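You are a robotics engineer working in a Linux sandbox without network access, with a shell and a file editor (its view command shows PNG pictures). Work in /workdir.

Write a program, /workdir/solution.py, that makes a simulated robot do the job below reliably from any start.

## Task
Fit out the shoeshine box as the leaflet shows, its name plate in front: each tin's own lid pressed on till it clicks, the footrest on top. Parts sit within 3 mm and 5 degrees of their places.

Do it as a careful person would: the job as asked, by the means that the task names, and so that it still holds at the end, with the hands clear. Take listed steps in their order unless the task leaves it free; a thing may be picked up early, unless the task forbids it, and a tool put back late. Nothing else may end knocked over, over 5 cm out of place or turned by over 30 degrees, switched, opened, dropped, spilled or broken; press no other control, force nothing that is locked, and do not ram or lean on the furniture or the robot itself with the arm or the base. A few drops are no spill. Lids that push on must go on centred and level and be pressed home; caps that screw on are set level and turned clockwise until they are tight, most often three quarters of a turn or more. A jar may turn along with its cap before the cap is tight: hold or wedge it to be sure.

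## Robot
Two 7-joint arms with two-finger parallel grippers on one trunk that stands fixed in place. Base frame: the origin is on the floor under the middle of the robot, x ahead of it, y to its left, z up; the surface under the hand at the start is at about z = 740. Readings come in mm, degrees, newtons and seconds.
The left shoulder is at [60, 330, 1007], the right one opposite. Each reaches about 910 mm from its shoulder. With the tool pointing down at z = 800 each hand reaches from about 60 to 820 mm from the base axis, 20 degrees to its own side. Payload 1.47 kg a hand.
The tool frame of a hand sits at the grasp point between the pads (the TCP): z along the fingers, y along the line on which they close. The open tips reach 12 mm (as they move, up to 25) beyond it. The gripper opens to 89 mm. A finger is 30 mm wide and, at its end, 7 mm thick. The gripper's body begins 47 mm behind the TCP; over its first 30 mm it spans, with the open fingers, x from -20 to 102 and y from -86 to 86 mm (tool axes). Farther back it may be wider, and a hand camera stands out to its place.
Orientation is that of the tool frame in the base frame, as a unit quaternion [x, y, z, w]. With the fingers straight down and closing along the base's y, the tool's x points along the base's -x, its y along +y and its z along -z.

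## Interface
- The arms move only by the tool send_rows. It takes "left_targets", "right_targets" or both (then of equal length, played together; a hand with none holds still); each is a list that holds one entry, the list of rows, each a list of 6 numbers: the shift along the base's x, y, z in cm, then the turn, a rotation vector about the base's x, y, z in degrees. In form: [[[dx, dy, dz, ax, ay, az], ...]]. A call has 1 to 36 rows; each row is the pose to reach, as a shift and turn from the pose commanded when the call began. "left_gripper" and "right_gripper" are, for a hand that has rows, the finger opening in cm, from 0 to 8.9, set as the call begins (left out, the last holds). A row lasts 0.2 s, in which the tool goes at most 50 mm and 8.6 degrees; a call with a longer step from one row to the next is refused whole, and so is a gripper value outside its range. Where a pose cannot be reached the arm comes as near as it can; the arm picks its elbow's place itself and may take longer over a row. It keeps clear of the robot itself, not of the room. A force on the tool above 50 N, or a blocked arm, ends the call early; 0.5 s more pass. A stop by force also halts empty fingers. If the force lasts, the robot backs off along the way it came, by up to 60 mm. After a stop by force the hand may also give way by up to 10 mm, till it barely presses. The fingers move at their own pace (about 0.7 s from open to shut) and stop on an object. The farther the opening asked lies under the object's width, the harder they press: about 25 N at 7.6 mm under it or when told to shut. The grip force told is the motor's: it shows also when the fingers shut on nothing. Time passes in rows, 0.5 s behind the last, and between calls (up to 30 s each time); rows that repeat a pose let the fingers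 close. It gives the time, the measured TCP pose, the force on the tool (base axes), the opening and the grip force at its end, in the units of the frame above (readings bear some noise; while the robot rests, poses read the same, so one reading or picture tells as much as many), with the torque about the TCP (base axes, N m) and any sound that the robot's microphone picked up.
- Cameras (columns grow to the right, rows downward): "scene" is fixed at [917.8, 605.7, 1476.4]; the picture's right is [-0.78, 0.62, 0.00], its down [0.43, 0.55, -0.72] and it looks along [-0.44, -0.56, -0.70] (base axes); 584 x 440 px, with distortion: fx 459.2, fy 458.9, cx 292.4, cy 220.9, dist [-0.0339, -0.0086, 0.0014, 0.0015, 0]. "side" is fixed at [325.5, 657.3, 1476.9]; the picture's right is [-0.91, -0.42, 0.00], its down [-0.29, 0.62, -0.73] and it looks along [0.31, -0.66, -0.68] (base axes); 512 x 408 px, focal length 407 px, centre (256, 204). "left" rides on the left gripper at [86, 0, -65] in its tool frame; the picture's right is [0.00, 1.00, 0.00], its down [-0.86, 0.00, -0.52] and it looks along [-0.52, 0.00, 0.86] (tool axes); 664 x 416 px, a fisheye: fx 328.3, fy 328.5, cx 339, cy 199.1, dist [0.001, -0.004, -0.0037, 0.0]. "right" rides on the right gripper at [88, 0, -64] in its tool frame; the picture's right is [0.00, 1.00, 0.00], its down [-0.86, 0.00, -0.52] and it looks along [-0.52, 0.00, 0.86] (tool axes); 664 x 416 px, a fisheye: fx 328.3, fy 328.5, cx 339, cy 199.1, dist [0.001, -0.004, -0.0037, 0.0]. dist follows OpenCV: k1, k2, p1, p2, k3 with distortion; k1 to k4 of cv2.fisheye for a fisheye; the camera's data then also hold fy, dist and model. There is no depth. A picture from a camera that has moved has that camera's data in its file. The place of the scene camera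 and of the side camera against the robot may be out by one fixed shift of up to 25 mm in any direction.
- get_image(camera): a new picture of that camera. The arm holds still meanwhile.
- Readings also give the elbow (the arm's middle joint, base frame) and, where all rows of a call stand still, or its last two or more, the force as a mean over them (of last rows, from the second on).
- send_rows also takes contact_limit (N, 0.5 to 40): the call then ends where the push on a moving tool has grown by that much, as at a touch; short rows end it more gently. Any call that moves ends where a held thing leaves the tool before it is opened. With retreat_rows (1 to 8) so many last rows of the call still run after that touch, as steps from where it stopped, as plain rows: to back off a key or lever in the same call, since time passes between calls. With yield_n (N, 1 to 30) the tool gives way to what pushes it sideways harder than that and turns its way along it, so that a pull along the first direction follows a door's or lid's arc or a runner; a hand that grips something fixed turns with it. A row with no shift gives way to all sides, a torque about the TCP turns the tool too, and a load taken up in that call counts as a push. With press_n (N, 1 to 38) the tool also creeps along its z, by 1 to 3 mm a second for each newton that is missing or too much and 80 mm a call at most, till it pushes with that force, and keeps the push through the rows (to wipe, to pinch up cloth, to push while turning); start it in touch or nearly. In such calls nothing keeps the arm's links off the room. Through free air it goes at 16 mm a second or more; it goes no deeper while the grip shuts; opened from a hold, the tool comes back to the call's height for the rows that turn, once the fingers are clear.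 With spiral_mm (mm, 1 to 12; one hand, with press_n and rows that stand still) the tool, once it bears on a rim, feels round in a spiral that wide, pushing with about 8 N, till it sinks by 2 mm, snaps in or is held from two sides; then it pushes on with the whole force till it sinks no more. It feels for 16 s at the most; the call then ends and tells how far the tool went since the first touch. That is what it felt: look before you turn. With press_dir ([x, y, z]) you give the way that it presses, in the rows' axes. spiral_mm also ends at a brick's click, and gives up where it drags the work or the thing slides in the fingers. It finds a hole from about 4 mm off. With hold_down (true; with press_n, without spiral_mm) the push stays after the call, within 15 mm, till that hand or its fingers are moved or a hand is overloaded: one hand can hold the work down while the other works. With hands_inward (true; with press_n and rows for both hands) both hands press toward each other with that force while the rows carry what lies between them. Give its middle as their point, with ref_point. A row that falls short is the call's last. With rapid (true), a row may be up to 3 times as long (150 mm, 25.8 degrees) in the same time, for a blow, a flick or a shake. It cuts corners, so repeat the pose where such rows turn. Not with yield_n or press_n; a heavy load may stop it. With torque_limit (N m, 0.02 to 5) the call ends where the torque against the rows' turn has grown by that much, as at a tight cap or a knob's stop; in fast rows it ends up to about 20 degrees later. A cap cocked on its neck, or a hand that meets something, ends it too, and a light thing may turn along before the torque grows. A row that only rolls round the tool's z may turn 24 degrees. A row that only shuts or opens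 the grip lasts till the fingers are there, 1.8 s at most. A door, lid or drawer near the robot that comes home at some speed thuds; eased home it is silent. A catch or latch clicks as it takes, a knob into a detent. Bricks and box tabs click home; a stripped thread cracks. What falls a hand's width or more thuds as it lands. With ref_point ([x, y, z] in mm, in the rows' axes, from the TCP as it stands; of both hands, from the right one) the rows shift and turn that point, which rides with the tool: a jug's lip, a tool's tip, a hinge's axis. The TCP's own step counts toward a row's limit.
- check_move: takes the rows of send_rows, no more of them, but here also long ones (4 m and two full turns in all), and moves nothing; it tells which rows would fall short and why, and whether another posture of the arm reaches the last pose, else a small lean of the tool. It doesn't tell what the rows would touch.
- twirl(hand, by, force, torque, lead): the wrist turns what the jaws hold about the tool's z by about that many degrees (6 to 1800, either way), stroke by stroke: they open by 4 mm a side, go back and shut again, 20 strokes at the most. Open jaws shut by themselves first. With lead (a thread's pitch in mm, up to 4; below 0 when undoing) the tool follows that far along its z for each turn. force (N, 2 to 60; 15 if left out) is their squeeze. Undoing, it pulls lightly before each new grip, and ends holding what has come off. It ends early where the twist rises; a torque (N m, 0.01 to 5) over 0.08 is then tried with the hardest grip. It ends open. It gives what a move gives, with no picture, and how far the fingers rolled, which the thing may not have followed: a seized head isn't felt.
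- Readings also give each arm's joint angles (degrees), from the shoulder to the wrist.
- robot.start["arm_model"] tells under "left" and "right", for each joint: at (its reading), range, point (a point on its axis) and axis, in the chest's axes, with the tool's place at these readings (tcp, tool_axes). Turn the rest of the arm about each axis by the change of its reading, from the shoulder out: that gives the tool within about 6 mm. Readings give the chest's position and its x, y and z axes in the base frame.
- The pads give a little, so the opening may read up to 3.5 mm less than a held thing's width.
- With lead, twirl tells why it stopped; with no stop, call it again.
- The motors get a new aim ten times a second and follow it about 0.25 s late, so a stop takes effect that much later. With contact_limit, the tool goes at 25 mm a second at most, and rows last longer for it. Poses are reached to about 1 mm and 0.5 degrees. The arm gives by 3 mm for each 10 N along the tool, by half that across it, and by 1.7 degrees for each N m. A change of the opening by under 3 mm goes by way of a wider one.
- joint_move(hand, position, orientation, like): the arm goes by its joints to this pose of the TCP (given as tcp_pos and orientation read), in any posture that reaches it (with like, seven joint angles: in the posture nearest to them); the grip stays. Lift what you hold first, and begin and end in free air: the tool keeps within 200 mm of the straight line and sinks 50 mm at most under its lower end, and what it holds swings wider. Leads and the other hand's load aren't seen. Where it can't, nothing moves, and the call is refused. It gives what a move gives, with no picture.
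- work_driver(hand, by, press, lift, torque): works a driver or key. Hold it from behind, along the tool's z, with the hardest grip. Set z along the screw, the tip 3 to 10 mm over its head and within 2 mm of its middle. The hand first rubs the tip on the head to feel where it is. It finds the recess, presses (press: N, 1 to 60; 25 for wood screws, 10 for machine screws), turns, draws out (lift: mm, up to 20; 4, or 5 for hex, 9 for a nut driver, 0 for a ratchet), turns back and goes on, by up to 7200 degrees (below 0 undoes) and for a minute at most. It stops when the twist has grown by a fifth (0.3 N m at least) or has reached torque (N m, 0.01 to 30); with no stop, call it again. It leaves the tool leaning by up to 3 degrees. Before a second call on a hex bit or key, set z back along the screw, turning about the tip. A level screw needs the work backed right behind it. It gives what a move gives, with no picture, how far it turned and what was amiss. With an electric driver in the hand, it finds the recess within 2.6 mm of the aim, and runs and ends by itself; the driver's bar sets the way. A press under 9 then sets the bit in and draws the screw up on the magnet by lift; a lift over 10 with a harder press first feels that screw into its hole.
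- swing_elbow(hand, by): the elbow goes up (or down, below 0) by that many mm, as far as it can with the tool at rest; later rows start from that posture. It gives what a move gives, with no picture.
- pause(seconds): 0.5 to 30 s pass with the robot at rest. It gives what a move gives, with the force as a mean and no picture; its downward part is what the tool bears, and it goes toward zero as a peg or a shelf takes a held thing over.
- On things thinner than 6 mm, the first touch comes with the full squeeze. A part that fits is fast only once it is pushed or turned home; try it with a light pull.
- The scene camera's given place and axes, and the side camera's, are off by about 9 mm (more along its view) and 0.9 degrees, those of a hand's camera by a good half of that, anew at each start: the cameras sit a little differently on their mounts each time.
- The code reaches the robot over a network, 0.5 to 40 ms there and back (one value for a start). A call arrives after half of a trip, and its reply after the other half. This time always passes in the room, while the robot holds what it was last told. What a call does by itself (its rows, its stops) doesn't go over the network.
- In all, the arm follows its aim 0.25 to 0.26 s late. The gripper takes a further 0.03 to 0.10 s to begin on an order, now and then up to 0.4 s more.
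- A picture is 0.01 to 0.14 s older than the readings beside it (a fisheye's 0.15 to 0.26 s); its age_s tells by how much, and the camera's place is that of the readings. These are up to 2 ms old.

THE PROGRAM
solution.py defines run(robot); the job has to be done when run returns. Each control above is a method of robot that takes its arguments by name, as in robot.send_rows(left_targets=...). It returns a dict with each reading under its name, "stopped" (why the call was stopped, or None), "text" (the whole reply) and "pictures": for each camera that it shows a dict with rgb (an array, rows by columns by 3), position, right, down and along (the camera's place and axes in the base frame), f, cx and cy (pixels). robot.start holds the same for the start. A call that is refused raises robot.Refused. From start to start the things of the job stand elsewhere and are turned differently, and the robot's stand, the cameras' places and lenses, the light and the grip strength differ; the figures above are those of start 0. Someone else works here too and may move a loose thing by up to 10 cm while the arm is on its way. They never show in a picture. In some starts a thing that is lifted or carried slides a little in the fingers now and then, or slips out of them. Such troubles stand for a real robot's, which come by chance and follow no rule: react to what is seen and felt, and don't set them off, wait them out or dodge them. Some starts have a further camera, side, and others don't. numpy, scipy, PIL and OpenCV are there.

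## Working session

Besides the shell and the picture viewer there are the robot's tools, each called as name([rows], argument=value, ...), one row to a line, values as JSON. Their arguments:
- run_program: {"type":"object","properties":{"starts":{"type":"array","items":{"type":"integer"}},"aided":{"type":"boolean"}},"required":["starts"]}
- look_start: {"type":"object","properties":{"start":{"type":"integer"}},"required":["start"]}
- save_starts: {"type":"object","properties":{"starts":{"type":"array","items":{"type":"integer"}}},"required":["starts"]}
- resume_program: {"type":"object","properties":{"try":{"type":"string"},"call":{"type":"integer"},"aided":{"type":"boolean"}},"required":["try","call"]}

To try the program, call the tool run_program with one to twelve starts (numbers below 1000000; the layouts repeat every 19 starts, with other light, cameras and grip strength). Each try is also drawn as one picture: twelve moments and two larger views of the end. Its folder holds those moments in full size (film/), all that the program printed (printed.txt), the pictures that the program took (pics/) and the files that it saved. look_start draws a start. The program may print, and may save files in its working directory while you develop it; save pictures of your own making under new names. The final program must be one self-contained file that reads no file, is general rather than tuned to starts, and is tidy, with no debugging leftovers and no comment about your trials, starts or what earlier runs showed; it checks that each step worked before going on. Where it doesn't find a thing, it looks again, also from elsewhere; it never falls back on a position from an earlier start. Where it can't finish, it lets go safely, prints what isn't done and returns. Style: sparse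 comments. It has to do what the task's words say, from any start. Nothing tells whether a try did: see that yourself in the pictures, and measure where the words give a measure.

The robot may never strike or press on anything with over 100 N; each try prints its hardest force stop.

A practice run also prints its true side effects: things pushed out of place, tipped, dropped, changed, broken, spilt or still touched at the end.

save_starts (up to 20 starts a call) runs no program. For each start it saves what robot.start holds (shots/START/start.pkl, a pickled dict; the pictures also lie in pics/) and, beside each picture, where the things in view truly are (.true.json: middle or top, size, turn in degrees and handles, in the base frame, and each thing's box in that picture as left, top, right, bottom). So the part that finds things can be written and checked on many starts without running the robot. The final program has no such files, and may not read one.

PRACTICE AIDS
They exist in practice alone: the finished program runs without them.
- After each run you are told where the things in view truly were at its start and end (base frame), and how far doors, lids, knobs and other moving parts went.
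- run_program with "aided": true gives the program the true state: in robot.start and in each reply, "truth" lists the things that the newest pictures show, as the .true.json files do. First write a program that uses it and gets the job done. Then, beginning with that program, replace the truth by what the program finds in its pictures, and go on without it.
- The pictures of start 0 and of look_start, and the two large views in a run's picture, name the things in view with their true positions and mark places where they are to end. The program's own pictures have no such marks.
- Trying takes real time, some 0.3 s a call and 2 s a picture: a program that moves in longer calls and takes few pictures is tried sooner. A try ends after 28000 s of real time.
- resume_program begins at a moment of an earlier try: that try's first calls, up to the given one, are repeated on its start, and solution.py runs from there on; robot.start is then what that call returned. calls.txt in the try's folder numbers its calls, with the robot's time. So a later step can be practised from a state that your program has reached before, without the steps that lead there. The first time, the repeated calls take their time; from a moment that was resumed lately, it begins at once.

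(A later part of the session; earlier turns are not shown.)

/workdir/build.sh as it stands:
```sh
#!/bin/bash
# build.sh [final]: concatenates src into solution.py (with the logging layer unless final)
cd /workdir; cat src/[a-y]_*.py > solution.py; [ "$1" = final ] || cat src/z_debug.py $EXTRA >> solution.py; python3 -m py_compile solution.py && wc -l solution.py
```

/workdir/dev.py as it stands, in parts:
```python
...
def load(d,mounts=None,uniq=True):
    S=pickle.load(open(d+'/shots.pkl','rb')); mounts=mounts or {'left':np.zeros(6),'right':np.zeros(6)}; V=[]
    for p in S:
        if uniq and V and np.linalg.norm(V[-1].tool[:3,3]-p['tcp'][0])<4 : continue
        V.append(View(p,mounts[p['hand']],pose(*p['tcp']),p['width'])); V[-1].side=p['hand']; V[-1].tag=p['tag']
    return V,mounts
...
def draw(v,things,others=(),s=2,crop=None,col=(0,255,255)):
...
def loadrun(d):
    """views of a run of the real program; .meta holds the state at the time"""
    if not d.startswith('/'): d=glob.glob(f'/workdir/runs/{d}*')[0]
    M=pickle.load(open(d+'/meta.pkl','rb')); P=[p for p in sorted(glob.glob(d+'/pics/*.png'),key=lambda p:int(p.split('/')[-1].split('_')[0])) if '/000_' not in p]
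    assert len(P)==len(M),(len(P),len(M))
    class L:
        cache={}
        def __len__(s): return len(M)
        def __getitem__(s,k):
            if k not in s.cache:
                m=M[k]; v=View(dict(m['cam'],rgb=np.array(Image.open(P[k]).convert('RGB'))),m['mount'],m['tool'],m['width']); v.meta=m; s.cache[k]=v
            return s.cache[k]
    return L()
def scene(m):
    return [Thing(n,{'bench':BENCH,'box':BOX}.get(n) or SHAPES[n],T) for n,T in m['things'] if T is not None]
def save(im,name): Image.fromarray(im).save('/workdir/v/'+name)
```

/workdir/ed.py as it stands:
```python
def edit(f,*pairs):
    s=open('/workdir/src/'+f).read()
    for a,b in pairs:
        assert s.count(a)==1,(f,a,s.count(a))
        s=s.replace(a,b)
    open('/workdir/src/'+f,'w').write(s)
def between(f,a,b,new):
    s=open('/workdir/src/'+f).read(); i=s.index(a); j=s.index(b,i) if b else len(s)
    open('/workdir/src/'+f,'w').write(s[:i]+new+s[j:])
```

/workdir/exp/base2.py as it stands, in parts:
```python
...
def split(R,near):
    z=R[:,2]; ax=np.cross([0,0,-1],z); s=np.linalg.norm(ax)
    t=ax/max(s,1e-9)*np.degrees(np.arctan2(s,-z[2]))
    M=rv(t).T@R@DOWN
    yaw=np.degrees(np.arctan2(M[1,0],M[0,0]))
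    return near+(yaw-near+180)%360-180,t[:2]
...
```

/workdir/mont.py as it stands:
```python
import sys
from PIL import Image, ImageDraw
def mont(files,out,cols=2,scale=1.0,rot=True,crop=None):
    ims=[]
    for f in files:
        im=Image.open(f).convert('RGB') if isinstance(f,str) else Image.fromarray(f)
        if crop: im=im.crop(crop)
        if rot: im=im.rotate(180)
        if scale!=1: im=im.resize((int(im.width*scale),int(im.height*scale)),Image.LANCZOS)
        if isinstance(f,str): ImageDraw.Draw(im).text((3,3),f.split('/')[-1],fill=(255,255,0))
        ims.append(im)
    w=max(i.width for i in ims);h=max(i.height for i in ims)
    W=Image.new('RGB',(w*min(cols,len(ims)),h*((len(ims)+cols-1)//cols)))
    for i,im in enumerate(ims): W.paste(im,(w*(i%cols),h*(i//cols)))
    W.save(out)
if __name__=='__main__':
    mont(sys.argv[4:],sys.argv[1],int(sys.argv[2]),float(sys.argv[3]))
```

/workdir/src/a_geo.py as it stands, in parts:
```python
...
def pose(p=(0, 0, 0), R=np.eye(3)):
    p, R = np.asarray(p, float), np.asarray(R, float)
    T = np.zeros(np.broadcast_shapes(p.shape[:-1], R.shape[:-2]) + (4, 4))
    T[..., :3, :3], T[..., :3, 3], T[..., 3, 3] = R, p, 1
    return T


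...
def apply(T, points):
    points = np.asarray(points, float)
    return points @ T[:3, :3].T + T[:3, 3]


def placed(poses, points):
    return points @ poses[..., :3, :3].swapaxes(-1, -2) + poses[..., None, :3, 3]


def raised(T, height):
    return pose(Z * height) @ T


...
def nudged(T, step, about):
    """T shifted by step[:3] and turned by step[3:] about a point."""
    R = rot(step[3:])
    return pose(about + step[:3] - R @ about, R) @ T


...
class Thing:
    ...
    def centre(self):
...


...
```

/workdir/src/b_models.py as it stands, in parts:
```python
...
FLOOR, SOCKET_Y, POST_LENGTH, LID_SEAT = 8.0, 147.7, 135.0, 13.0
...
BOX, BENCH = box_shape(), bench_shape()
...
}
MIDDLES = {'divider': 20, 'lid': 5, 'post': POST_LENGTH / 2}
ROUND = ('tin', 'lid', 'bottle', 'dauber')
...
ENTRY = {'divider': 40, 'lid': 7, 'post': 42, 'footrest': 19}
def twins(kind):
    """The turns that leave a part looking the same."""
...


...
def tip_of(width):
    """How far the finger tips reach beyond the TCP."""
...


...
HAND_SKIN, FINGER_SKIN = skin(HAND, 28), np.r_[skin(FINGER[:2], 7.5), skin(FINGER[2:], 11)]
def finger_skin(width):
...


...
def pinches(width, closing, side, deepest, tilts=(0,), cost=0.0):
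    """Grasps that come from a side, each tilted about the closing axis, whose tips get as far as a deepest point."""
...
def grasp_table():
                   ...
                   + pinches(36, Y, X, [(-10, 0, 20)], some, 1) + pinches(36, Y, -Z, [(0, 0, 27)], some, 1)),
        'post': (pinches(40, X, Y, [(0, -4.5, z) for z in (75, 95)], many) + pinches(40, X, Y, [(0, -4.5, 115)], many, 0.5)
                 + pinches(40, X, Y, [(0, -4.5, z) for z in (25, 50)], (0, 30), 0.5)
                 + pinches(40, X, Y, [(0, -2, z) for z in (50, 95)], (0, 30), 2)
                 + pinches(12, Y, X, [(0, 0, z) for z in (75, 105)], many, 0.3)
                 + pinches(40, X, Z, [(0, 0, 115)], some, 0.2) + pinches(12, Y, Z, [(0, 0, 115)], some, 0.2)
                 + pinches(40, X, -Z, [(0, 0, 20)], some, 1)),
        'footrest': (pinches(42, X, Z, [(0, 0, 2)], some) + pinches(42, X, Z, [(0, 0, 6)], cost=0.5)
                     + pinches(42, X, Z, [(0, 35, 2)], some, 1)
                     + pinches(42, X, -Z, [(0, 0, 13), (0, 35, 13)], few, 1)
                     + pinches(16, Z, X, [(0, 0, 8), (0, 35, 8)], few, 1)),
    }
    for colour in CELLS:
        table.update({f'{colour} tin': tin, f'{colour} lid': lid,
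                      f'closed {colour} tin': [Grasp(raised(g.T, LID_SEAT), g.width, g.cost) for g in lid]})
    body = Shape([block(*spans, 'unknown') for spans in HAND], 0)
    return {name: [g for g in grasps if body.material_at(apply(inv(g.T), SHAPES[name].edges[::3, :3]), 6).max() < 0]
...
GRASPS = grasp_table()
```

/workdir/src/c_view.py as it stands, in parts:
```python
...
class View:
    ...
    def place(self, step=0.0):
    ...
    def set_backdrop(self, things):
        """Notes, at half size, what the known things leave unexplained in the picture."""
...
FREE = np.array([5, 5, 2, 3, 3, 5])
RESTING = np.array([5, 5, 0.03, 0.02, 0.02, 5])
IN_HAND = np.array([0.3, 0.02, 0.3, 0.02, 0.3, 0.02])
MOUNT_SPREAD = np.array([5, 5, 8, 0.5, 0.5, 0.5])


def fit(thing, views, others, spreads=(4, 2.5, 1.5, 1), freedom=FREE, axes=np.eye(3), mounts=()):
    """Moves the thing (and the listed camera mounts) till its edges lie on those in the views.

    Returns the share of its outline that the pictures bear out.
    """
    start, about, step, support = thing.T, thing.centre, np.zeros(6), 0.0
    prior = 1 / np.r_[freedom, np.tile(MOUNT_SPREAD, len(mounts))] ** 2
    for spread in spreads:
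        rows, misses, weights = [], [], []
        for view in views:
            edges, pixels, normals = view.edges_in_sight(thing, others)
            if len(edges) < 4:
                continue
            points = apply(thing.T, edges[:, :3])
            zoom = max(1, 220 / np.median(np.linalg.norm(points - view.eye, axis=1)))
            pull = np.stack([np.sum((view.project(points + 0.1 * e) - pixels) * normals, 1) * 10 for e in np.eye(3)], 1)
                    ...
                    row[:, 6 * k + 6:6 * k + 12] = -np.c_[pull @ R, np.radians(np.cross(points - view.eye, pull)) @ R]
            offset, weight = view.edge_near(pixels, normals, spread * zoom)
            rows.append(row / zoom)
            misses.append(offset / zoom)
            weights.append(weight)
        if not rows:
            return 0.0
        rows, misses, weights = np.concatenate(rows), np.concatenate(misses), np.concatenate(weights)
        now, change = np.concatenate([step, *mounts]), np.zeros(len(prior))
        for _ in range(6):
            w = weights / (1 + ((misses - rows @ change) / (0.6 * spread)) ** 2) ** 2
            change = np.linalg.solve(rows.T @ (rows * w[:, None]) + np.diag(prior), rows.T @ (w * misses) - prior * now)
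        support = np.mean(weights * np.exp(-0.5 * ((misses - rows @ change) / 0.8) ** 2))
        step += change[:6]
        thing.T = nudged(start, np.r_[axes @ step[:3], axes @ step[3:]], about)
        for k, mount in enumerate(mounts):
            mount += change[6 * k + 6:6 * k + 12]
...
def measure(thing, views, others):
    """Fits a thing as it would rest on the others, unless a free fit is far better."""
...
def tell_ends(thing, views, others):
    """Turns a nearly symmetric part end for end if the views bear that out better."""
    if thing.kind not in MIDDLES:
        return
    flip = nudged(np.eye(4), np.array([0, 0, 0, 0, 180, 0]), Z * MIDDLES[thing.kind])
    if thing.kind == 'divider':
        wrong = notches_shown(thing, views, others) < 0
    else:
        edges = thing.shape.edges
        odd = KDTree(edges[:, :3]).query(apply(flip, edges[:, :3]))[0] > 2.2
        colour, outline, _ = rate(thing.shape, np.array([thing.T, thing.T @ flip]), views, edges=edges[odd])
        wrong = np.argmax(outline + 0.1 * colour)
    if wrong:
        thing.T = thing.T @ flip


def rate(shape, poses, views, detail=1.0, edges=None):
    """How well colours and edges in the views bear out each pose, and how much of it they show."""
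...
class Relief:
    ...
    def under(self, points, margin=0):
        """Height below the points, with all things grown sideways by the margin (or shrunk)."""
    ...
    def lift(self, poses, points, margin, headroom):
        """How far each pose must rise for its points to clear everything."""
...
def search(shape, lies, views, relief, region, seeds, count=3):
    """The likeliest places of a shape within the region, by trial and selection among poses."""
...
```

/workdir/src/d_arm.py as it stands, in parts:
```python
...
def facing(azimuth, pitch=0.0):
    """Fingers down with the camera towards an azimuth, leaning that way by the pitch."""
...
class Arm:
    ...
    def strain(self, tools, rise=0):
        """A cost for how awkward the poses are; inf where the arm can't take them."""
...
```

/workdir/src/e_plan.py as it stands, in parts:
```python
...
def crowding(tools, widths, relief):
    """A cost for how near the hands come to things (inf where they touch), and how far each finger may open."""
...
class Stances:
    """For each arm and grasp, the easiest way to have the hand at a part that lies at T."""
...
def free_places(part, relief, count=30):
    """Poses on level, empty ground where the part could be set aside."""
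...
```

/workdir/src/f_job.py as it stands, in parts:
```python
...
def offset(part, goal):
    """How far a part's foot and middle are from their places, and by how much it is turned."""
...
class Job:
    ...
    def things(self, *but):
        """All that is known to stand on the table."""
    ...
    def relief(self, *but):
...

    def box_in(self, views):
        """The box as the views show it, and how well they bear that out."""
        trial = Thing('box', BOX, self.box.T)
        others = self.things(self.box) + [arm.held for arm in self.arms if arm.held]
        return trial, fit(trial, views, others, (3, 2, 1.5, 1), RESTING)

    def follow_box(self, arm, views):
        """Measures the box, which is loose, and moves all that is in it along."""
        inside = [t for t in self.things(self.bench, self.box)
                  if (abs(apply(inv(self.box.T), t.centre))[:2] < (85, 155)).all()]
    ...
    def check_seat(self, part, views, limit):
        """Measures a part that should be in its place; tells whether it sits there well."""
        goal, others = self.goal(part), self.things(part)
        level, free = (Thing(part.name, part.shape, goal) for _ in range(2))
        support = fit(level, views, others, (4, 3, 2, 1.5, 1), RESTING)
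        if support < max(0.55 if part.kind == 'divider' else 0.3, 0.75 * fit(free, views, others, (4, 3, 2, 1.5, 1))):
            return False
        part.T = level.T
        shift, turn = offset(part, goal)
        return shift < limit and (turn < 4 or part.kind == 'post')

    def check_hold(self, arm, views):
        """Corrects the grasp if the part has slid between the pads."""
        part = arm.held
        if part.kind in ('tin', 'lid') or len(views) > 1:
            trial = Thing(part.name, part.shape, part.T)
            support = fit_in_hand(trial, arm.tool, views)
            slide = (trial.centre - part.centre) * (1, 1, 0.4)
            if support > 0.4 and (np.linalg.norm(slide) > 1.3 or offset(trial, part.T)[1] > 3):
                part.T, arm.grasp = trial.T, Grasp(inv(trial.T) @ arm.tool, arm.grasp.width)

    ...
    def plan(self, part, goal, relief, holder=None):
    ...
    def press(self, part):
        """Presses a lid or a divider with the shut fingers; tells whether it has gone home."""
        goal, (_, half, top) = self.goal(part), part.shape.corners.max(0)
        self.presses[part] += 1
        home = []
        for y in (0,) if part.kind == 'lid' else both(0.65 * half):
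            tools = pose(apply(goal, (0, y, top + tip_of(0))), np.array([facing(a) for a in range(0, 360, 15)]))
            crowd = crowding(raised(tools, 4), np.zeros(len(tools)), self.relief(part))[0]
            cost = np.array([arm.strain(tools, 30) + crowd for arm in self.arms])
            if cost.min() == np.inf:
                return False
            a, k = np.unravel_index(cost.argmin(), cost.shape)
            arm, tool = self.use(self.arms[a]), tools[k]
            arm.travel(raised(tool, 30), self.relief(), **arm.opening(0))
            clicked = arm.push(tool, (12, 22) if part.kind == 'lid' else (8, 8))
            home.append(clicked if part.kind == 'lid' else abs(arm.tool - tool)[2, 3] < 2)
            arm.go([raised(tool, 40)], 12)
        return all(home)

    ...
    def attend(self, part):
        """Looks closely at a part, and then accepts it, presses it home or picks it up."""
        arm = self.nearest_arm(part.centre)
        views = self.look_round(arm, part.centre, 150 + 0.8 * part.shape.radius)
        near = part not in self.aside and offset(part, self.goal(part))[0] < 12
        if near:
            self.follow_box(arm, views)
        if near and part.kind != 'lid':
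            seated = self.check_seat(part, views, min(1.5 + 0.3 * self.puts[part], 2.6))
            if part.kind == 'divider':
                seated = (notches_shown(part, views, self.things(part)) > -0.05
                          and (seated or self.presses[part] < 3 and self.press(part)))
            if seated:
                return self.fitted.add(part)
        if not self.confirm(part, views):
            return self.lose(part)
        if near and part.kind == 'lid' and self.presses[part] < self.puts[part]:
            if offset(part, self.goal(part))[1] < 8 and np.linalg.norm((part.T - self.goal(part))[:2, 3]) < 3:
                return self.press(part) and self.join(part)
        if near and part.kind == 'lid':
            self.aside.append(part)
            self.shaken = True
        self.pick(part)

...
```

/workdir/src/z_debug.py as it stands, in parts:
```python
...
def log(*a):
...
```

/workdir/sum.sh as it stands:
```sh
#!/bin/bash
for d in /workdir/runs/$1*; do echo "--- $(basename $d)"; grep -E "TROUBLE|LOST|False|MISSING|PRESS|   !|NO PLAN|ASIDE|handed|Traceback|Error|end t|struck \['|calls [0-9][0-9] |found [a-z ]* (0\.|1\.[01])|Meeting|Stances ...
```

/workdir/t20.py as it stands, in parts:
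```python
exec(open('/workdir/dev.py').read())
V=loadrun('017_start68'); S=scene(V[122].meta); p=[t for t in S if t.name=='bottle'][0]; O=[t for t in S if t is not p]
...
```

View /workdir/v/a.png

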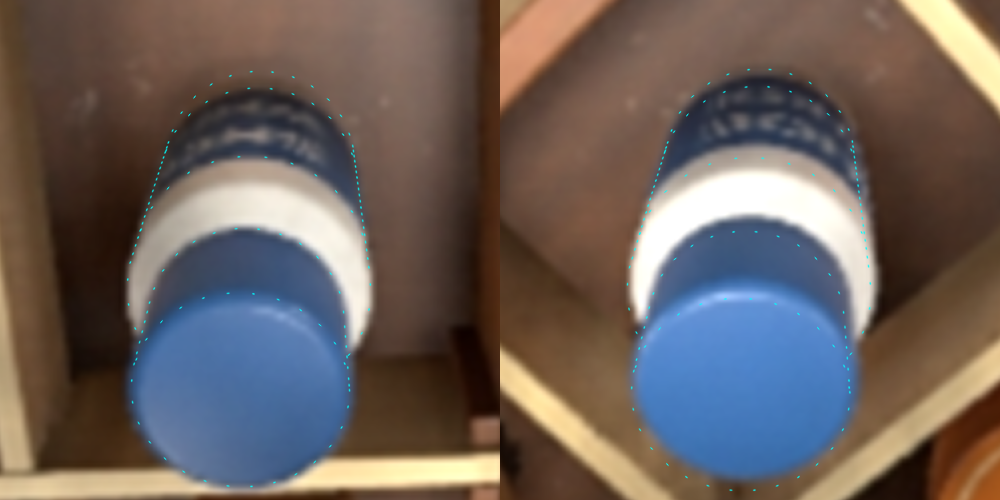

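```bash
cd /workdir && cat > t18.py <<'E'
exec(open('/workdir/dev.py').read())
# does adding close views improve the mounts? disagreement within pairs before/after
for run in sys.argv[1:]:
    V=loadrun(run); N=len(V)
    metas=pickle.load(open(glob.glob(f'/workdir/runs/{run}*')[0]+'/meta.pkl','rb'))
    survey=[V[k] for k in range(22)]
    S=scene(metas[22]); box=S[1]
    import re
    L=open(glob.glob(f'/workdir/runs/{run}*')[0]+'/log.txt').read().split('\n')
    pairs=[int(re.search(r'pic (\d+)',l).group(1)) for l,n in zip(L,L[1:]) if l.startswith('==') and n.startswith('  box 2')]
    def report():
        out={'left':[],'right':[]}
        for k in pairs[3::2]:
            c=[]
            for j in (k,k+1):
                v=V[j]; v.place(); Sk=scene(metas[k]); b=Sk[1]; fit(b,[v],Sk[2:],(3,2,1.5,1),RESTING); c.append(b.centre)
            out[metas[k]['side']].append(np.linalg.norm(c[0]-c[1]))
        print('  ',{s:np.round(o,1) for s,o in out.items() if o},[np.round(V[[k for k in range(22) if metas[k]['side']==s][0]].mount,2) for s in out])
    print(run); report()
    close=[j for k in pairs[:3] for j in (k,k+1)]
    print('  close',[(k,metas[k]['side'][0],round(np.linalg.norm(V[k].eye-box.centre))) for k in close])
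    views=survey+[V[k] for k in close]
    mounts=list({id(v.mount):v.mount for v in views}.values())
    others=[t for t in scene(metas[close[-1]])[2:]]+[t for t in S[2:]]
    print('  support',fit(box,views,others,(2,1.5,1,1),RESTING,mounts=mounts)); report()
    print('  support',fit(box,views[22:]*3+views,others,(2,1.5,1,1),RESTING,mounts=mounts)); report()
E
OMP_NUM_THREADS=1 python3 t18.py 017_start68 017_start61 > /tmp/a.txt 2>&1 & cd /workdir; OMP_NUM_THREADS=1 python3 t18.py 016_start57 017_start59 2>&1 ; wait; cat /tmp/a.txt
```

```text
016_start57
   {'left': array([0.8, 1. , 0.8]), 'right': array([0.4, 0.2, 0.7, 0.7])} [array([ 1.15,  2.85,  5.62, -0.16,  0.13, -0.1 ]), array([-1.89, -1.46,  6.72, -0.35,  0.3 ,  0.23])]
  close [(26, 'r', 250), (27, 'r', 251), (32, 'r', 229), (33, 'r', 200), (38, 'l', 228), (39, 'l', 205)]
  support 0.7078053956186694
   {'left': array([0.2, 0.4, 0.7]), 'right': array([0.3, 0.4, 0.3, 0.6])} [array([ 0.62,  3.23,  5.74, -0.1 ,  0.21, -0.12]), array([-1.53, -1.28,  6.86, -0.33,  0.27,  0.24])]
  support 0.7082406531084868
   {'left': array([0.8, 0.4, 0.7]), 'right': array([0.4, 0.5, 0.1, 0.5])} [array([ 0.34,  3.58,  5.51, -0.02,  0.23, -0.11]), array([-1.51, -1.36,  6.88, -0.34,  0.29,  0.23])]
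017_start59
   {'right': array([0.8, 0.4, 0.7, 0.7, 1. , 0.3])} [array([  4.98,   4.25, -12.78,  -0.26,  -0.14,  -0.08]), array([-0.15, -0.72, -9.9 , -0.16, -0.03,  0.11])]
  close [(26, 'r', 267), (27, 'r', 268), (32, 'r', 245), (33, 'r', 217), (38, 'r', 249), (39, 'r', 222)]
  support 0.693738669837311
   {'right': array([0.4, 0.2, 0.2, 0.5, 0.7, 0.3])} [array([  5.03,   4.44, -12.79,  -0.23,  -0.15,  -0.08]), array([ 0.04, -0.43, -9.63, -0.14, -0.08,  0.12])]
  support 0.7139713627790859
   {'right': array([0.4, 0.3, 0.2, 0.5, 0.6, 0.5])} [array([  5.09,   4.48, -12.8 ,  -0.23,  -0.16,  -0.08]), array([ 0.07, -0.47, -9.53, -0.17, -0.09,  0.13])]
017_start68
   {'left': array([2.4, 1.7]), 'right': array([1.1, 1.5, 1.4, 1.4, 1.1, 0.3, 1.3])} [array([ 5.38,  3.24, -2.22,  0.16, -0.42, -0.3 ]), array([ 5.88,  0.77, -8.51, -0.08, -0.07, -0.39])]
  close [(26, 'r', 267), (27, 'r', 266), (32, 'r', 245), (33, 'r', 215), (38, 'l', 234), (39, 'l', 211)]
  support 0.688817765776251
   {'left': array([1.8, 1.3]), 'right': array([0.5, 0.9, 0.9, 0.8, 0.5, 0.2, 1.1])} [array([ 5.25,  2.89, -2.1 ,  0.11, -0.39, -0.28]), array([ 6.1 ,  1.23, -8.4 , -0.03, -0.1 , -0.37])]
  support 0.6911578366067205
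   {'left': array([1.5, 1. ]), 'right': array([0.4, 0.8, 0.8, 0.8, 0.3, 0.3, 1. ])} [array([ 5.16,  2.74, -2.22,  0.12, -0.41, -0.23]), array([ 6.14,  1.27, -8.38, -0.04, -0.11, -0.35])]
017_start61
   {'left': array([1.3, 0.6, 0.7]), 'right': array([0.8, 1.1, 1. ])} [array([5.03, 0.99, 5.44, 0.35, 0.37, 0.09]), array([-2.44, -1.95, -0.11, -0.16,  0.38, -0.02])]
  close [(26, 'r', 257), (27, 'r', 257), (32, 'r', 235), (33, 'r', 207), (38, 'l', 227), (39, 'l', 205)]
  support 0.6548442014558549
   {'left': array([1.6, 1.1, 0.8]), 'right': array([0.4, 0.5, 0.2])} [array([5.59, 0.99, 5.3 , 0.35, 0.32, 0.08]), array([-2.12, -0.97,  0.06, -0.03,  0.35,  0.04])]
  support 0.6440132684985828
   {'left': array([1.7, 1.3, 1.3]), 'right': array([1. , 0.8, 0.6])} [array([5.64, 0.48, 5.55, 0.29, 0.35, 0.11]), array([-2.13, -0.68,  0.19,  0.  ,  0.36,  0.05])]
```

```bash
cd /workdir && python3 - <<'E'
from ed import *
edit('b_models.py',("MIDDLES = {'divider': 20, 'lid': 5, 'post': POST_LENGTH / 2}","MIDDLES = {'divider': 20, 'lid': 5, 'post': POST_LENGTH / 2, 'footrest': 7}"),
("+ pinches(42, X, Z, [(0, 35, 2)], some, 1)","+ pinches(42, X, Z, [(0, 35, 2)], some, 1) + pinches(42, X, Z, [(0, 75, 2)], few, 3)"))
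edit('c_view.py',("RESTING = np.array([5, 5, 0.03, 0.02, 0.02, 5])","RESTING = np.array([5, 5, 0.003, 0.002, 0.002, 5])\nLEVEL = np.array([5, 5, 2, 0.002, 0.002, 5])"),
("MOUNT_SPREAD = np.array([5, 5, 8, 0.5, 0.5, 0.5])","MOUNT_SPREAD = np.array([5, 5, 8, 0.5, 0.5, 0.5])\nMOUNT_TRIM = np.array([0.1, 0.1, 0.001, 0.001, 0.001, 0.001])"),
("axes=np.eye(3), mounts=()):","axes=np.eye(3), mounts=(), play=MOUNT_SPREAD):"),
("    prior = 1 / np.r_[freedom, np.tile(MOUNT_SPREAD, len(mounts))] ** 2\n    for spread in spreads:","    given, prior = np.concatenate([step, *mounts]), 1 / np.r_[freedom, np.tile(play, len(mounts))] ** 2\n    for spread in spreads:"),
("now, change = np.concatenate([step, *mounts]), np.zeros(len(prior))","now, change = np.concatenate([step, *mounts]) - given, np.zeros(len(prior))"),
("        thing.T = thing.T @ flip\n","        thing.T = thing.T @ flip\n        measure(thing, views, others)\n"))
edit('f_job.py',
("""    def box_in(self, views):
        \"\"\"The box as the views show it, and how well they bear that out.\"\"\"
        trial = Thing('box', BOX, self.box.T)
        others = self.things(self.box) + [arm.held for arm in self.arms if arm.held]
        return trial, fit(trial, views, others, (3, 2, 1.5, 1), RESTING)
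""","""    def box_in(self, views):
        \"\"\"The box as the views show it, and how well they bear that out; several views also trim the camera.\"\"\"
        trial = Thing('box', BOX, self.box.T)
        others = self.things(self.box) + [arm.held for arm in self.arms if arm.held]
        support = fit(trial, views, others, (3, 2, 1.5, 1), RESTING)
        if support > 0.45 and len(views) > 1:
            support = fit(trial, views, others, (2.5, 1.5, 1), RESTING, mounts=[views[0].mount], play=MOUNT_TRIM)
        return trial, support
"""),
("        support = fit(level, views, others, (4, 3, 2, 1.5, 1), RESTING)\n","        support = fit(level, views, others, (4, 3, 2, 1.5, 1), LEVEL if part.kind == 'divider' else RESTING)\n"),
("""        part.T = level.T
        shift, turn = offset(part, goal)
""","""        shift, turn = offset(level, goal)
        part.T = raised(level.T, (goal - level.T)[2, 3])
"""),
("""            slide = (trial.centre - part.centre) * (1, 1, 0.4)
            if support > 0.4 and (np.linalg.norm(slide) > 1.3 or offset(trial, part.T)[1] > 3):""","""            slide = (trial.centre - part.centre) * (1, 1, 0.5)
            if support > 0.4 and (np.linalg.norm(slide) > 2 or offset(trial, part.T)[1] > 4):"""),
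("""            tools = pose(apply(goal, (0, y, top + tip_of(0))), np.array([facing(a) for a in range(0, 360, 15)]))
""","""            touches = [grasp.T for grasp in pinches(0, X, Z, [(0, y, top)], (0, 30))]
            tools = np.concatenate(goal @ (np.eye(4)[None] if y else twins(part.kind))[:, None] @ touches)
"""),
("seated = self.check_seat(part, views, min(1.5 + 0.3 * self.puts[part], 2.6))","seated = self.check_seat(part, views, 2.4 if part.kind in ENTRY else min(1.5 + 0.3 * self.puts[part], 2.4))"))
E
cat > t21.py <<'E'
exec(open('/workdir/dev.py').read())
V=loadrun('017_start59')
for ks in (range(22),(114,115)):
    views=[V[k] for k in ks]; S=scene(V[max(22,ks[0])].meta); p=S[-1]; O=S[:-1]
    for v in views: v.set_backdrop(O)
    for i in range(2):
        print(p.name,p.centre,p.T[2,2]); 
        flip = nudged(np.eye(4), np.array([0, 0, 0, 0, 180, 0]), Z * 7); edges=p.shape.edges
        odd = KDTree(edges[:, :3]).query(apply(flip, edges[:, :3]))[0] > 2.2
        print(odd.sum(),rate(p.shape, np.array([p.T, p.T @ flip]), views, edges=edges[odd]))
        tell_ends(p,views,O)
class R:
    start=pickle.load(open('/workdir/shots/0/start.pkl','rb'))
V=loadrun('017_start67'); S=scene(V[110].meta); job=Job(R); job.bench.T,job.box.T=S[0].T,S[1].T; job.seats={t:None for t in S[2:]}
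p=S[-1]; t=time.time(); plan=job.plan(p,None,job.relief(p)); print(plan.cost,plan.grasp.T[:3,3],plan.move.T[:3,3],time.time()-t)
E
OMP_NUM_THREADS=1 python3 t21.py
```

```text
footrest [ 471.79 -166.13  756.94] -0.999999997845707
400 (array([1.31, 1.76]), array([0.1 , 0.39]), array([7.85, 8.03]))
footrest [ 470.97 -166.24  756.98] 0.9999999999992258
400 (array([1.78, 1.33]), array([0.39, 0.12]), array([7.97, 7.78]))
footrest [ 471.79 -166.13  756.94] -0.999999997845707
400 (array([0.93, 1.58]), array([0.12, 0.29]), array([1.78, 1.86]))
footrest [ 471.23 -166.18  756.98] 0.9999999999998718
400 (array([1.66, 0.98]), array([0.33, 0.14]), array([1.84, 1.78]))Traceback (most recent call last):
  File "/workdir/t21.py", line 15, in <module>
    p=S[-1]; t=time.time(); plan=job.plan(p,None,job.relief(p)); print(plan.cost,plan.grasp.T[:3,3],plan.move.T[:3,3],time.time()-t)
                                                                                                    ^^^^^^^^^^^
AttributeError: 'NoneType' object has no attribute 'T'
```

```bash
cd /workdir && cat > t21.py <<'E'
exec(open('/workdir/dev.py').read())
class R:
    start=pickle.load(open('/workdir/shots/0/start.pkl','rb'))
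V=loadrun('017_start67'); S=scene(V[110].meta); job=Job(R); job.bench.T,job.box.T=S[0].T,S[1].T; job.seats={t:None for t in S[2:]}
p=S[-1]; t=time.time(); rel=job.relief(p); plan=job.plan(p,None,rel); print(plan.cost,time.time()-t)
print([(g.T[:3,3].round(),c) for g,c in zip(plan.grasps,plan.start.cost.min(0)) if c<np.inf]); print(len(free_places(p,rel)))
print([(t.name,t.centre.round()) for t in S[-3:]], apply(S[-2].T,S[-2].shape.corners).min(0),apply(S[-2].T,S[-2].shape.corners).max(0))
save(np.concatenate([draw(V[k],S[-3:],S,1) for k in (110,111)],1),'a.png')
E
OMP_NUM_THREADS=1 python3 t21.py
```

```text
inf 2.801422357559204
[]
13
[('post', array([ 617., -165.,  834.])), ('post', array([427., -47., 751.])), ('footrest', array([471., -18., 757.]))] [ 404.81 -123.72  739.99] [448.05  30.53 761.77]
```

View /workdir/v/a.png

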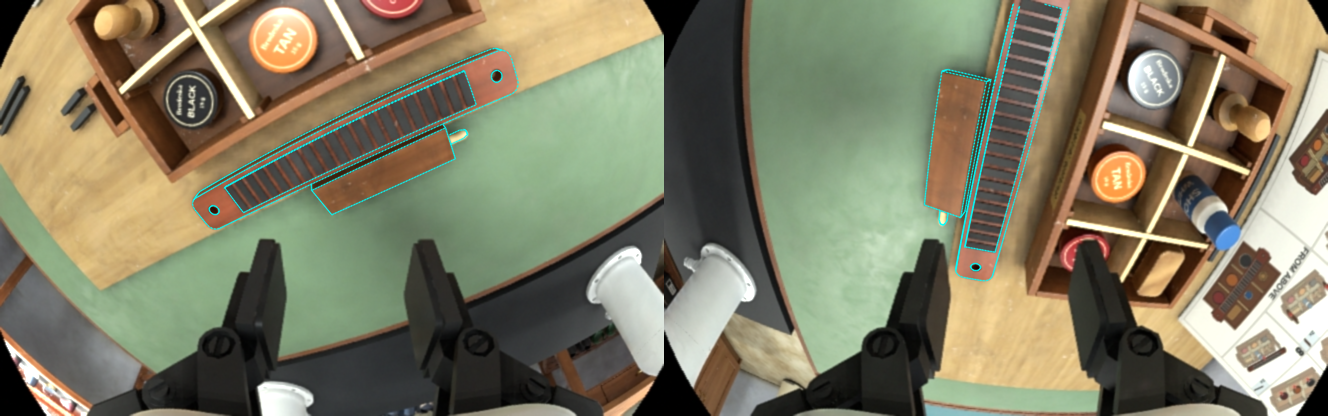

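```bash
cd /workdir && cat >> t21.py <<'E'
for g in GRASPS['footrest']:
    if abs(g.T[1,3])>60:
        for tw in twins('footrest'):
            tool=(p.T@tw@g.T)[None]
            print(tool[0,:3,3].round(),[a.strain(tool,20) for a in job.arms],rel.lift(tool,HAND_SKIN,16,4),rel.lift(tool,finger_skin(42),0,0.7))
print(len(GRASPS['footrest']),p.T)
E
OMP_NUM_THREADS=1 python3 t21.py | tail -22
```

```text
inf 2.8968489170074463
[]
13
[('post', array([ 617., -165.,  834.])), ('post', array([427., -47., 751.])), ('footrest', array([471., -18., 757.]))] [ 404.81 -123.72  739.99] [448.05  30.53 761.77]
[471.  56. 778.] [array([0.49]), array([0.97])] [0.] [0.]
[471. -91. 778.] [array([1.11]), array([0.4])] [0.] [10.96]
[471.  59. 778.] [array([0.52]), array([1.19])] [0.] [0.]
[471. -94. 778.] [array([1.39]), array([0.38])] [0.] [11.]
[471.  57. 775.] [array([0.79]), array([0.64])] [0.] [0.]
[471. -93. 775.] [array([0.78]), array([0.58])] [0.] [11.03]
[471.  57. 775.] [array([0.21]), array([1.45])] [0.] [0.]
[471. -93. 775.] [array([1.66]), array([0.07])] [0.] [11.03]
[471.  59. 778.] [array([1.52]), array([0.89])] [0.] [0.]
[471. -94. 778.] [array([1.01]), array([1.31])] [0.] [11.]
[471.  56. 778.] [array([0.38]), array([2.11])] [0.] [0.]
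[471. -91. 778.] [array([2.28]), array([0.35])] [0.] [10.96]
56 [[  1.     0.     0.   470.83]
 [ -0.     1.     0.   -17.68]
 [ -0.    -0.     1.   748.98]
 [  0.     0.     0.     1.  ]]
```

```bash
cd /workdir && cat >> t21.py <<'E'
g=[g for g in GRASPS['footrest'] if abs(g.T[1,3])>60][2]; tool=(p.T@g.T)[None]
for gap,margin in ((7,4),(3,3),(2.5,2),(2,1),(2,0),(0,0)):
    pts=placed(tool,finger_skin(42+2*gap))[0]; d=rel.under(pts,margin)+.7-pts[:,2]; print(gap,margin,d.max(),pts[d.argmax()])
print(crowding(tool,np.array([42]),rel), Stances(job.arms,p,p.T,[g],rel).cost)
E
OMP_NUM_THREADS=1 python3 t21.py | tail -8
```

```text
7 4 1.689818697250871 [528.84  42.32 798.03]
3 3 2.989501812546223 [524.84  42.32 796.73]
2.5 2 3.1280004063288516 [524.34  42.32 796.59]
2 1 3.261434706411592 [523.84  42.32 796.46]
2 0 3.260824354849092 [523.84  42.32 796.46]
0 0 -1.2801347369403402 [498.84  72.32 750.97]
(array([inf]), array([0.])) [[inf]
 [inf]]
```

```bash
cd /workdir && python3 - <<'E'
from ed import *
edit('b_models.py',("+ pinches(42, X, Z, [(0, 35, 2)], some, 1) + pinches(42, X, Z, [(0, 75, 2)], few, 3)","+ pinches(42, X, Z, [(0, 35, 2)], some, 1) + pinches(42, X, Z, [(0, 35, 6)], cost=1.5)\n                     + pinches(42, X, Z, [(0, 75, 2), (0, 75, 6)], cost=3)"))
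E
OMP_NUM_THREADS=1 python3 t21.py | head -3; ./build.sh
```

```text
3.2460713573164863 3.359473705291748
[(array([ 0., 75., 30.]), np.float64(0.6417248955864558)), (array([ 0., 75., 30.]), np.float64(0.20792781094641988))]
13
1871 solution.py
```

run_program(starts=[39,42,67], aided=true)

```text
start 39: the program ran to its end; ended at 1272 s after 698 calls; force stops 0; side effects: none; picture: runs/018_start39/film.png
truly, at the start (base frame, mm): long divider middle [751.0, -167.0, 769.0], turned -90.0 degrees; short divider middle [731.0, 168.0, 769.0], turned -90.0 degrees; footrest post middle [674.0, 159.0, 755.0], turned 170.0 degrees; short divider middle [731.0, -502.0, 769.0], turned -90.0 degrees; footrest post middle [679.0, -341.0, 793.0], turned 0.0 degrees; footrest middle [471.0, -167.0, 757.0], turned -90.0 degrees; small black polish tin middle [501.0, 218.0, 759.0], turned -90.0 degrees; small tan polish tin middle [501.0, 136.0, 759.0], turned -90.0 degrees; small oxblood polish tin middle [501.0, 54.0, 759.0], turned -90.0 degrees; wax dauber middle [616.0, 368.0, 757.0], turned -1.0 degrees; shoe white bottle middle [306.0, -33.0, 786.0], turned 143.0 degrees; small buffing brush middle [673.0, -521.0, 770.0], turned 78.0 degrees; small black polish lid middle [501.0, -470.0, 754.0], turned -90.0 degrees; small tan polish lid middle [501.0, -388.0, 754.0], turned -90.0 degrees; small oxblood polish lid middle [501.0, -552.0, 754.0], turned -90.0 degrees; shoeshine box middle [616.0, -167.0, 774.0], turned -90.0 degrees
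truly, at the end (base frame, mm): long divider middle [617.0, -168.0, 777.0], turned -90.0 degrees; short divider middle [617.0, -123.0, 777.0], turned 0.0 degrees; footrest post middle [627.0, 24.0, 762.0], turned -106.0 degrees; short divider middle [617.0, -213.0, 777.0], turned 0.0 degrees; footrest post middle [616.0, -315.0, 834.0], turned 0.0 degrees; footrest middle [471.0, -167.0, 757.0], turned -90.0 degrees; small black polish tin middle [575.0, -78.0, 767.0], turned -121.0 degrees; small tan polish tin middle [574.0, -168.0, 767.0], turned -104.0 degrees; small oxblood polish tin middle [574.0, -258.0, 767.0], turned -88.0 degrees; wax dauber middle [661.0, -77.0, 791.0], turned 178.0 degrees; shoe white bottle middle [659.0, -167.0, 803.0], turned 109.0 degrees; small buffing brush middle [660.0, -258.0, 778.0], turned -90.0 degrees; small black polish lid middle [575.0, -78.0, 775.0], turned -33.0 degrees; small tan polish lid middle [574.0, -168.0, 775.0], turned -44.0 degrees; small oxblood polish lid middle [574.0, -258.0, 775.0], turned -20.0 degrees; shoeshine box middle [617.0, -167.0, 774.0], turned -90.0 degrees
the post slipped out of the fingers
the post slipped out of the fingers
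the post slipped out of the fingers
the post slipped out of the fingers
Stopped: there is no way to take hold of the post
Not done: post, footrest

start 42: the program ran to its end; ended at 1238 s after 674 calls; force stops 0; side effects: none; picture: runs/018_start42/film.png
truly, at the start (base frame, mm): long divider middle [751.0, -67.0, 769.0], turned -90.0 degrees; short divider middle [731.0, 268.0, 769.0], turned -90.0 degrees; footrest post middle [310.0, 179.0, 746.0], turned -24.0 degrees; short divider middle [731.0, -402.0, 769.0], turned -90.0 degrees; footrest post middle [401.0, -391.0, 751.0], turned -126.0 degrees; footrest middle [471.0, -67.0, 757.0], turned -90.0 degrees; small black polish tin middle [501.0, 318.0, 759.0], turned -90.0 degrees; small tan polish tin middle [501.0, 236.0, 759.0], turned -90.0 degrees; small oxblood polish tin middle [501.0, 154.0, 759.0], turned -90.0 degrees; wax dauber middle [669.0, 345.0, 783.0], turned 133.0 degrees; shoe white bottle middle [838.0, 172.0, 795.0], turned 89.0 degrees; small buffing brush middle [645.0, -412.0, 770.0], turned 83.0 degrees; small black polish lid middle [489.0, -389.0, 754.0], turned 162.0 degrees; small tan polish lid middle [501.0, -288.0, 754.0], turned -90.0 degrees; small oxblood polish lid middle [501.0, -488.0, 754.0], turned 52.0 degrees; shoeshine box middle [616.0, -67.0, 774.0], turned -90.0 degrees
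truly, at the end (base frame, mm): long divider middle [616.0, -66.0, 777.0], turned -90.0 degrees; short divider middle [617.0, -22.0, 777.0], turned 0.0 degrees; footrest post middle [617.0, 81.0, 834.0], turned 0.0 degrees; short divider middle [616.0, -111.0, 777.0], turned 0.0 degrees; footrest post middle [617.0, -215.0, 834.0], turned -180.0 degrees; footrest middle [617.0, -67.0, 900.0], turned -90.0 degrees; small black polish tin middle [573.0, 23.0, 767.0], turned -130.0 degrees; small tan polish tin middle [573.0, -66.0, 767.0], turned -120.0 degrees; small oxblood polish tin middle [573.0, -157.0, 767.0], turned -93.0 degrees; wax dauber middle [660.0, 23.0, 791.0], turned 109.0 degrees; shoe white bottle middle [659.0, -67.0, 803.0], turned 46.0 degrees; small buffing brush middle [659.0, -156.0, 778.0], turned -90.0 degrees; small black polish lid middle [573.0, 23.0, 775.0], turned -167.0 degrees; small tan polish lid middle [573.0, -66.0, 775.0], turned -56.0 degrees; small oxblood polish lid middle [573.0, -157.0, 775.0], turned 122.0 degrees
the long divider slipped out of the fingers
the right arm was held up on its way
the footrest slipped out of the fingers
the footrest slipped out of the fingers
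The box is fitted out.

start 67: the program ran to its end; ended at 1131 s after 647 calls; force stops 0; side effects: none; picture: runs/018_start67/film.png
truly, at the start (base frame, mm): long divider middle [751.0, -17.0, 769.0], turned -90.0 degrees; short divider middle [731.0, 318.0, 769.0], turned -90.0 degrees; footrest post middle [427.0, -46.0, 751.0], turned 1.0 degrees; short divider middle [731.0, -352.0, 769.0], turned -90.0 degrees; footrest post middle [342.0, -122.0, 746.0], turned -6.0 degrees; footrest middle [471.0, -17.0, 757.0], turned -90.0 degrees; small black polish tin middle [504.0, 403.0, 759.0], turned 97.0 degrees; small tan polish tin middle [501.0, 286.0, 759.0], turned -90.0 degrees; small oxblood polish tin middle [501.0, 204.0, 759.0], turned -90.0 degrees; wax dauber middle [406.0, 275.0, 774.0], turned 79.0 degrees; shoe white bottle middle [377.0, 167.0, 786.0], turned -95.0 degrees; small buffing brush middle [418.0, -449.0, 766.0], turned -164.0 degrees; small black polish lid middle [501.0, -320.0, 754.0], turned -90.0 degrees; small tan polish lid middle [501.0, -238.0, 754.0], turned -90.0 degrees; small oxblood polish lid middle [501.0, -402.0, 754.0], turned -90.0 degrees; shoeshine box middle [616.0, -17.0, 774.0], turned -90.0 degrees
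truly, at the end (base frame, mm): long divider middle [616.0, -17.0, 777.0], turned -90.0 degrees; short divider middle [615.0, 28.0, 777.0], turned 0.0 degrees; footrest post middle [616.0, 131.0, 834.0], turned 0.0 degrees; short divider middle [617.0, -62.0, 777.0], turned 0.0 degrees; footrest post middle [616.0, -164.0, 834.0], turned -180.0 degrees; footrest middle [616.0, -17.0, 900.0], turned -90.0 degrees; small black polish tin middle [573.0, 73.0, 767.0], turned 38.0 degrees; small tan polish tin middle [573.0, -18.0, 767.0], turned -126.0 degrees; small oxblood polish tin middle [575.0, -107.0, 767.0], turned -115.0 degrees; wax dauber middle [660.0, 73.0, 791.0], turned 56.0 degrees; shoe white bottle middle [658.0, -18.0, 803.0], turned 5.0 degrees; small buffing brush middle [660.0, -107.0, 778.0], turned 90.0 degrees; small black polish lid middle [573.0, 73.0, 775.0], turned -50.0 degrees; small tan polish lid middle [573.0, -18.0, 775.0], turned -56.0 degrees; small oxblood polish lid middle [575.0, -107.0, 775.0], turned -33.0 degrees
The box is fitted out.
```

```bash
cd /workdir
grep -n -A200 "reviewed" runs/018_start39/log.txt | cut -c1-260 | grep -v -E "still_there.* True|seat .* True|box [0-9] views" | head -90
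```

```text
161: reviewed; struck []
162-== post pic 104 call 490 t 1134
163- confirm True belief 2.03 support 0.67 err [ 0.3 -0.2 -0. ] tilt 90.0/90
164- plan right cost 3.1 w 40 gap 7.0 at [ 0.  23.7 74. ] tilt 30>60 az 90 wrist [284.  66. -17.] [ 120.   80. -142.] goal
165-  gripped 40.2 hover support 0.70 call 502
166-   ! 505 right [ 437.2 -239.3  836. ] J [-11.   5.  24. 133.   0.  54. -56.] ['stopped in row 7 (right hand): the held thing left the tool; the commanded pose is now the measured one']
167- TROUBLE the post slipped out of the fingers call 505 pic 106
168- LOST post last fit 0.70 pic 106 call 505
169-  found post 2.06 [ 365. -193.  746.] err [ 0.7  0.3 -0. ] tilt 90.0/90
171-== review pic 110 call 512
182: reviewed; struck []
183-== post pic 114 call 522 t 1204
184- confirm True belief 2.02 support 0.65 err [ 0.8  0.4 -0. ] tilt 90.0/90
185- plan right cost 3.1 w 40 gap 7.0 at [ 0.  23.7 74. ] tilt 30>60 az 90 wrist [277.  67. -17.] [ 119.   80. -142.] goal
186-  gripped 39.9 hover support 0.71 call 534
187-   ! 537 right [ 435.7 -235.8  837.1] J [ -1.   6.  15. 131.  -0.  56. -53.] ['stopped in row 7 (right hand): the held thing left the tool; the commanded pose is now the measured one']
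188- TROUBLE the post slipped out of the fingers call 537 pic 116
189- LOST post last fit 0.71 pic 116 call 537
190-  found post 2.06 [ 363. -189.  746.] err [ 0.4 -0.4 -0. ] tilt 90.0/90
192-== review pic 120 call 544
203: reviewed; struck []
204-== post pic 124 call 554 t 1275
205- confirm True belief 1.99 support 0.63 err [ 0.5 -0.3 -0. ] tilt 90.0/90
206- plan right cost 3.1 w 40 gap 7.0 at [ 0.  23.7 74. ] tilt 30>60 az 90 wrist [274.  67. -15.] [ 120.   80. -142.] goal
207-  gripped 40.0 hover support 0.71 call 565
208-  hold prior err [-0.4  0.3  0.5] tilt 0.5/1 yaw 0.2 pic 127
210-  inserted True [-0.3 -0.8  0.3] calls 5 from call 574
211-== post pic 128 call 581 t 1318
214-== post pic 130 call 586 t 1328
215- confirm True belief 1.69 support 0.55 err [ 0.5 -0.4 -0. ] tilt 90.0/90
216- plan left cost 2.5 w 40 gap 7.0 at [ 0.  23.7 74. ] tilt 30>60 az 90 wrist [ 87.  58. 118.] [152.  60. -45.] goal
217-  gripped 39.9 hover support 0.58 call 600
218-   ! 603 left [651.7  97.4 825.7] J [-11.  44.  27.  91.  30.  49. -38.] ['stopped in row 13 (left hand): the held thing left the tool; the commanded pose is now the measured one']
219- TROUBLE the post slipped out of the fingers call 603 pic 132
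220- LOST post last fit 0.58 pic 132 call 603
221-  found post 1.51 [644. 115. 755.] err [-0.2  0.4 -7. ] tilt 90.0/90
222-== review pic 136 call 610
234: reviewed; struck []
235-== post pic 140 call 622 t 1399
236- confirm True belief 1.29 support 0.33 err [ 14.6 -13.1  -7. ] tilt 90.0/90
237- plan left cost 4.0 w 40 gap 3.0 at [ 0.  22.5 73.7] tilt 15>75 az -90 wrist [25. 78. 19.] [148.  73. 140.] goal
238-  gripped 41.7 hover support 0.37 call 636
239-   ! 639 left [622.2  18.1 892.1] J [ -31.   53.   58.  100.   32.   40. -100.] ['stopped in row 15 (left hand): the held thing left the tool; the commanded pose is now the measured one']
240- TROUBLE the post slipped out of the fingers call 639 pic 142
241- LOST post last fit 0.37 pic 142 call 639
242-  found post 1.55 [628.  24. 761.] err [ 0.6  0.2 -1.3] tilt 90.0/90
243-== review pic 146 call 646
253- seat long divider False support 0.64 0.64 off [0.9 0.2] err [0.4 1.6 0. ] tilt 0.0/0 yaw 0.2
255: reviewed; struck ['long divider']
256-== long divider pic 150 call 659 t 1482
259- confirm True belief 1.50 support 0.66 err [-0.3 -0.1  0. ] tilt 0.0/0 yaw 0.2
260- plan right cost 0.4 w 6 gap 7.0 at [ 0.  73.  51.3] tilt 12>12 az 90 wrist [137.  45. -83.] [137.  45. -83.] goal
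261-  gripped 6.0 hover support 0.71 call 671
262-  hold prior err [-0.3 -0.2 -0.4] tilt 0.3/0 yaw 0.0 pic 153
264-  inserted True [ 0.1 -0.9  0. ] calls 3 from call 680
265-== long divider pic 154 call 685 t 1538
268-== post pic 156 call 690 t 1546
269- confirm True belief 1.49 support 0.42 err [ 0.6  0.9 -1.3] tilt 90.0/90
270- NO PLAN
271-end t 1561 cpu 328 calls 698 pics 158
```

```bash
cd /workdir && grep -B3 -A12 "TROUBLE" runs/018_start42/log.txt | cut -c1-260 | grep -v -E "still_there.* True|seat .* True|box [0-9] views" | head -70
```

```text
   check_move 'every row is in reach'
 plan right cost 0.6 w 6 gap 7.0 at [ 0.  71.  51.3] tilt 12>12 az 90 wrist [ 18.  66. -84.] [149.  44. -88.] goal
  gripped 5.9 hover support 0.81 call 67
 TROUBLE the long divider slipped out of the fingers call 68 pic 24
 LOST long divider last fit 0.81 pic 24 call 68
   ! 69 right [ 755.7 -137.4  847.7] J [ -4.  66.  41.  46. -26.  72. -69.] ['stopped in row 2 (right hand): the held thing left the tool; the commanded pose is now the measured one']
 TROUBLE the right arm was held up on its way call 69 pic 24
  found long divider 1.65 [751. -68. 769.] err [ 0.3  0.2 -0. ] tilt 0.0/0 yaw 0.2
== review pic 28 call 76
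 reviewed; struck []
== long divider pic 32 call 86 t 476
 confirm True belief 1.66 support 0.85 err [ 0.3  0.3 -0. ] tilt 0.0/0 yaw 0.2
 plan right cost 0.6 w 6 gap 7.0 at [ 0.  71.  51.3] tilt 12>12 az 90 wrist [ 18.  66. -84.] [149.  44. -88.] goal
  gripped 6.3 hover support 0.81 call 97
  hold prior err [0.3 1.1 0.5] tilt 0.1/0 yaw -0.0 pic 35
  inserted True [-0.3  1.2 -0.2] calls 5 from call 106
== long divider pic 36 call 113 t 516
--
 plan right cost 0.8 w 42 gap 7.0 at [ 0.   0.  29.7] tilt 0>0 az 90 wrist [236.  38. -57.] [ 86.  65. -65.] goal
  gripped 41.8 hover support 0.79 call 580
   ! 583 right [521.7 -66.8 929.7] J [  8.  14.  24. 107.  -7.  60. -55.] ['stopped in row 9 (right hand): the held thing left the tool; the commanded pose is now the measured one']
 TROUBLE the footrest slipped out of the fingers call 583 pic 130
 LOST footrest last fit 0.79 pic 130 call 583
  found footrest 2.06 [461. -65. 757.] err [ 0.1  0.5 -0. ] tilt 0.0/0 yaw 0.3
== review pic 134 call 590
--
 plan right cost 0.4 w 42 gap 7.0 at [ 0.   0.  25.7] tilt 0>0 az 90 wrist [244.  38. -59.] [ 87.  64. -65.] goal
  gripped 42.0 hover support 0.80 call 611
   ! 614 right [469.9 -66.4 884.2] J [ 22.   9.  11. 121.  -2.  50. -58.] ['stopped in row 7 (right hand): the held thing left the tool; the commanded pose is now the measured one']
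 TROUBLE the footrest slipped out of the fingers call 614 pic 140
 LOST footrest last fit 0.80 pic 140 call 614
  found footrest 2.07 [462. -65. 757.] err [-0.2 -0.2 -0. ] tilt 0.0/0 yaw 0.3
== review pic 144 call 621
```

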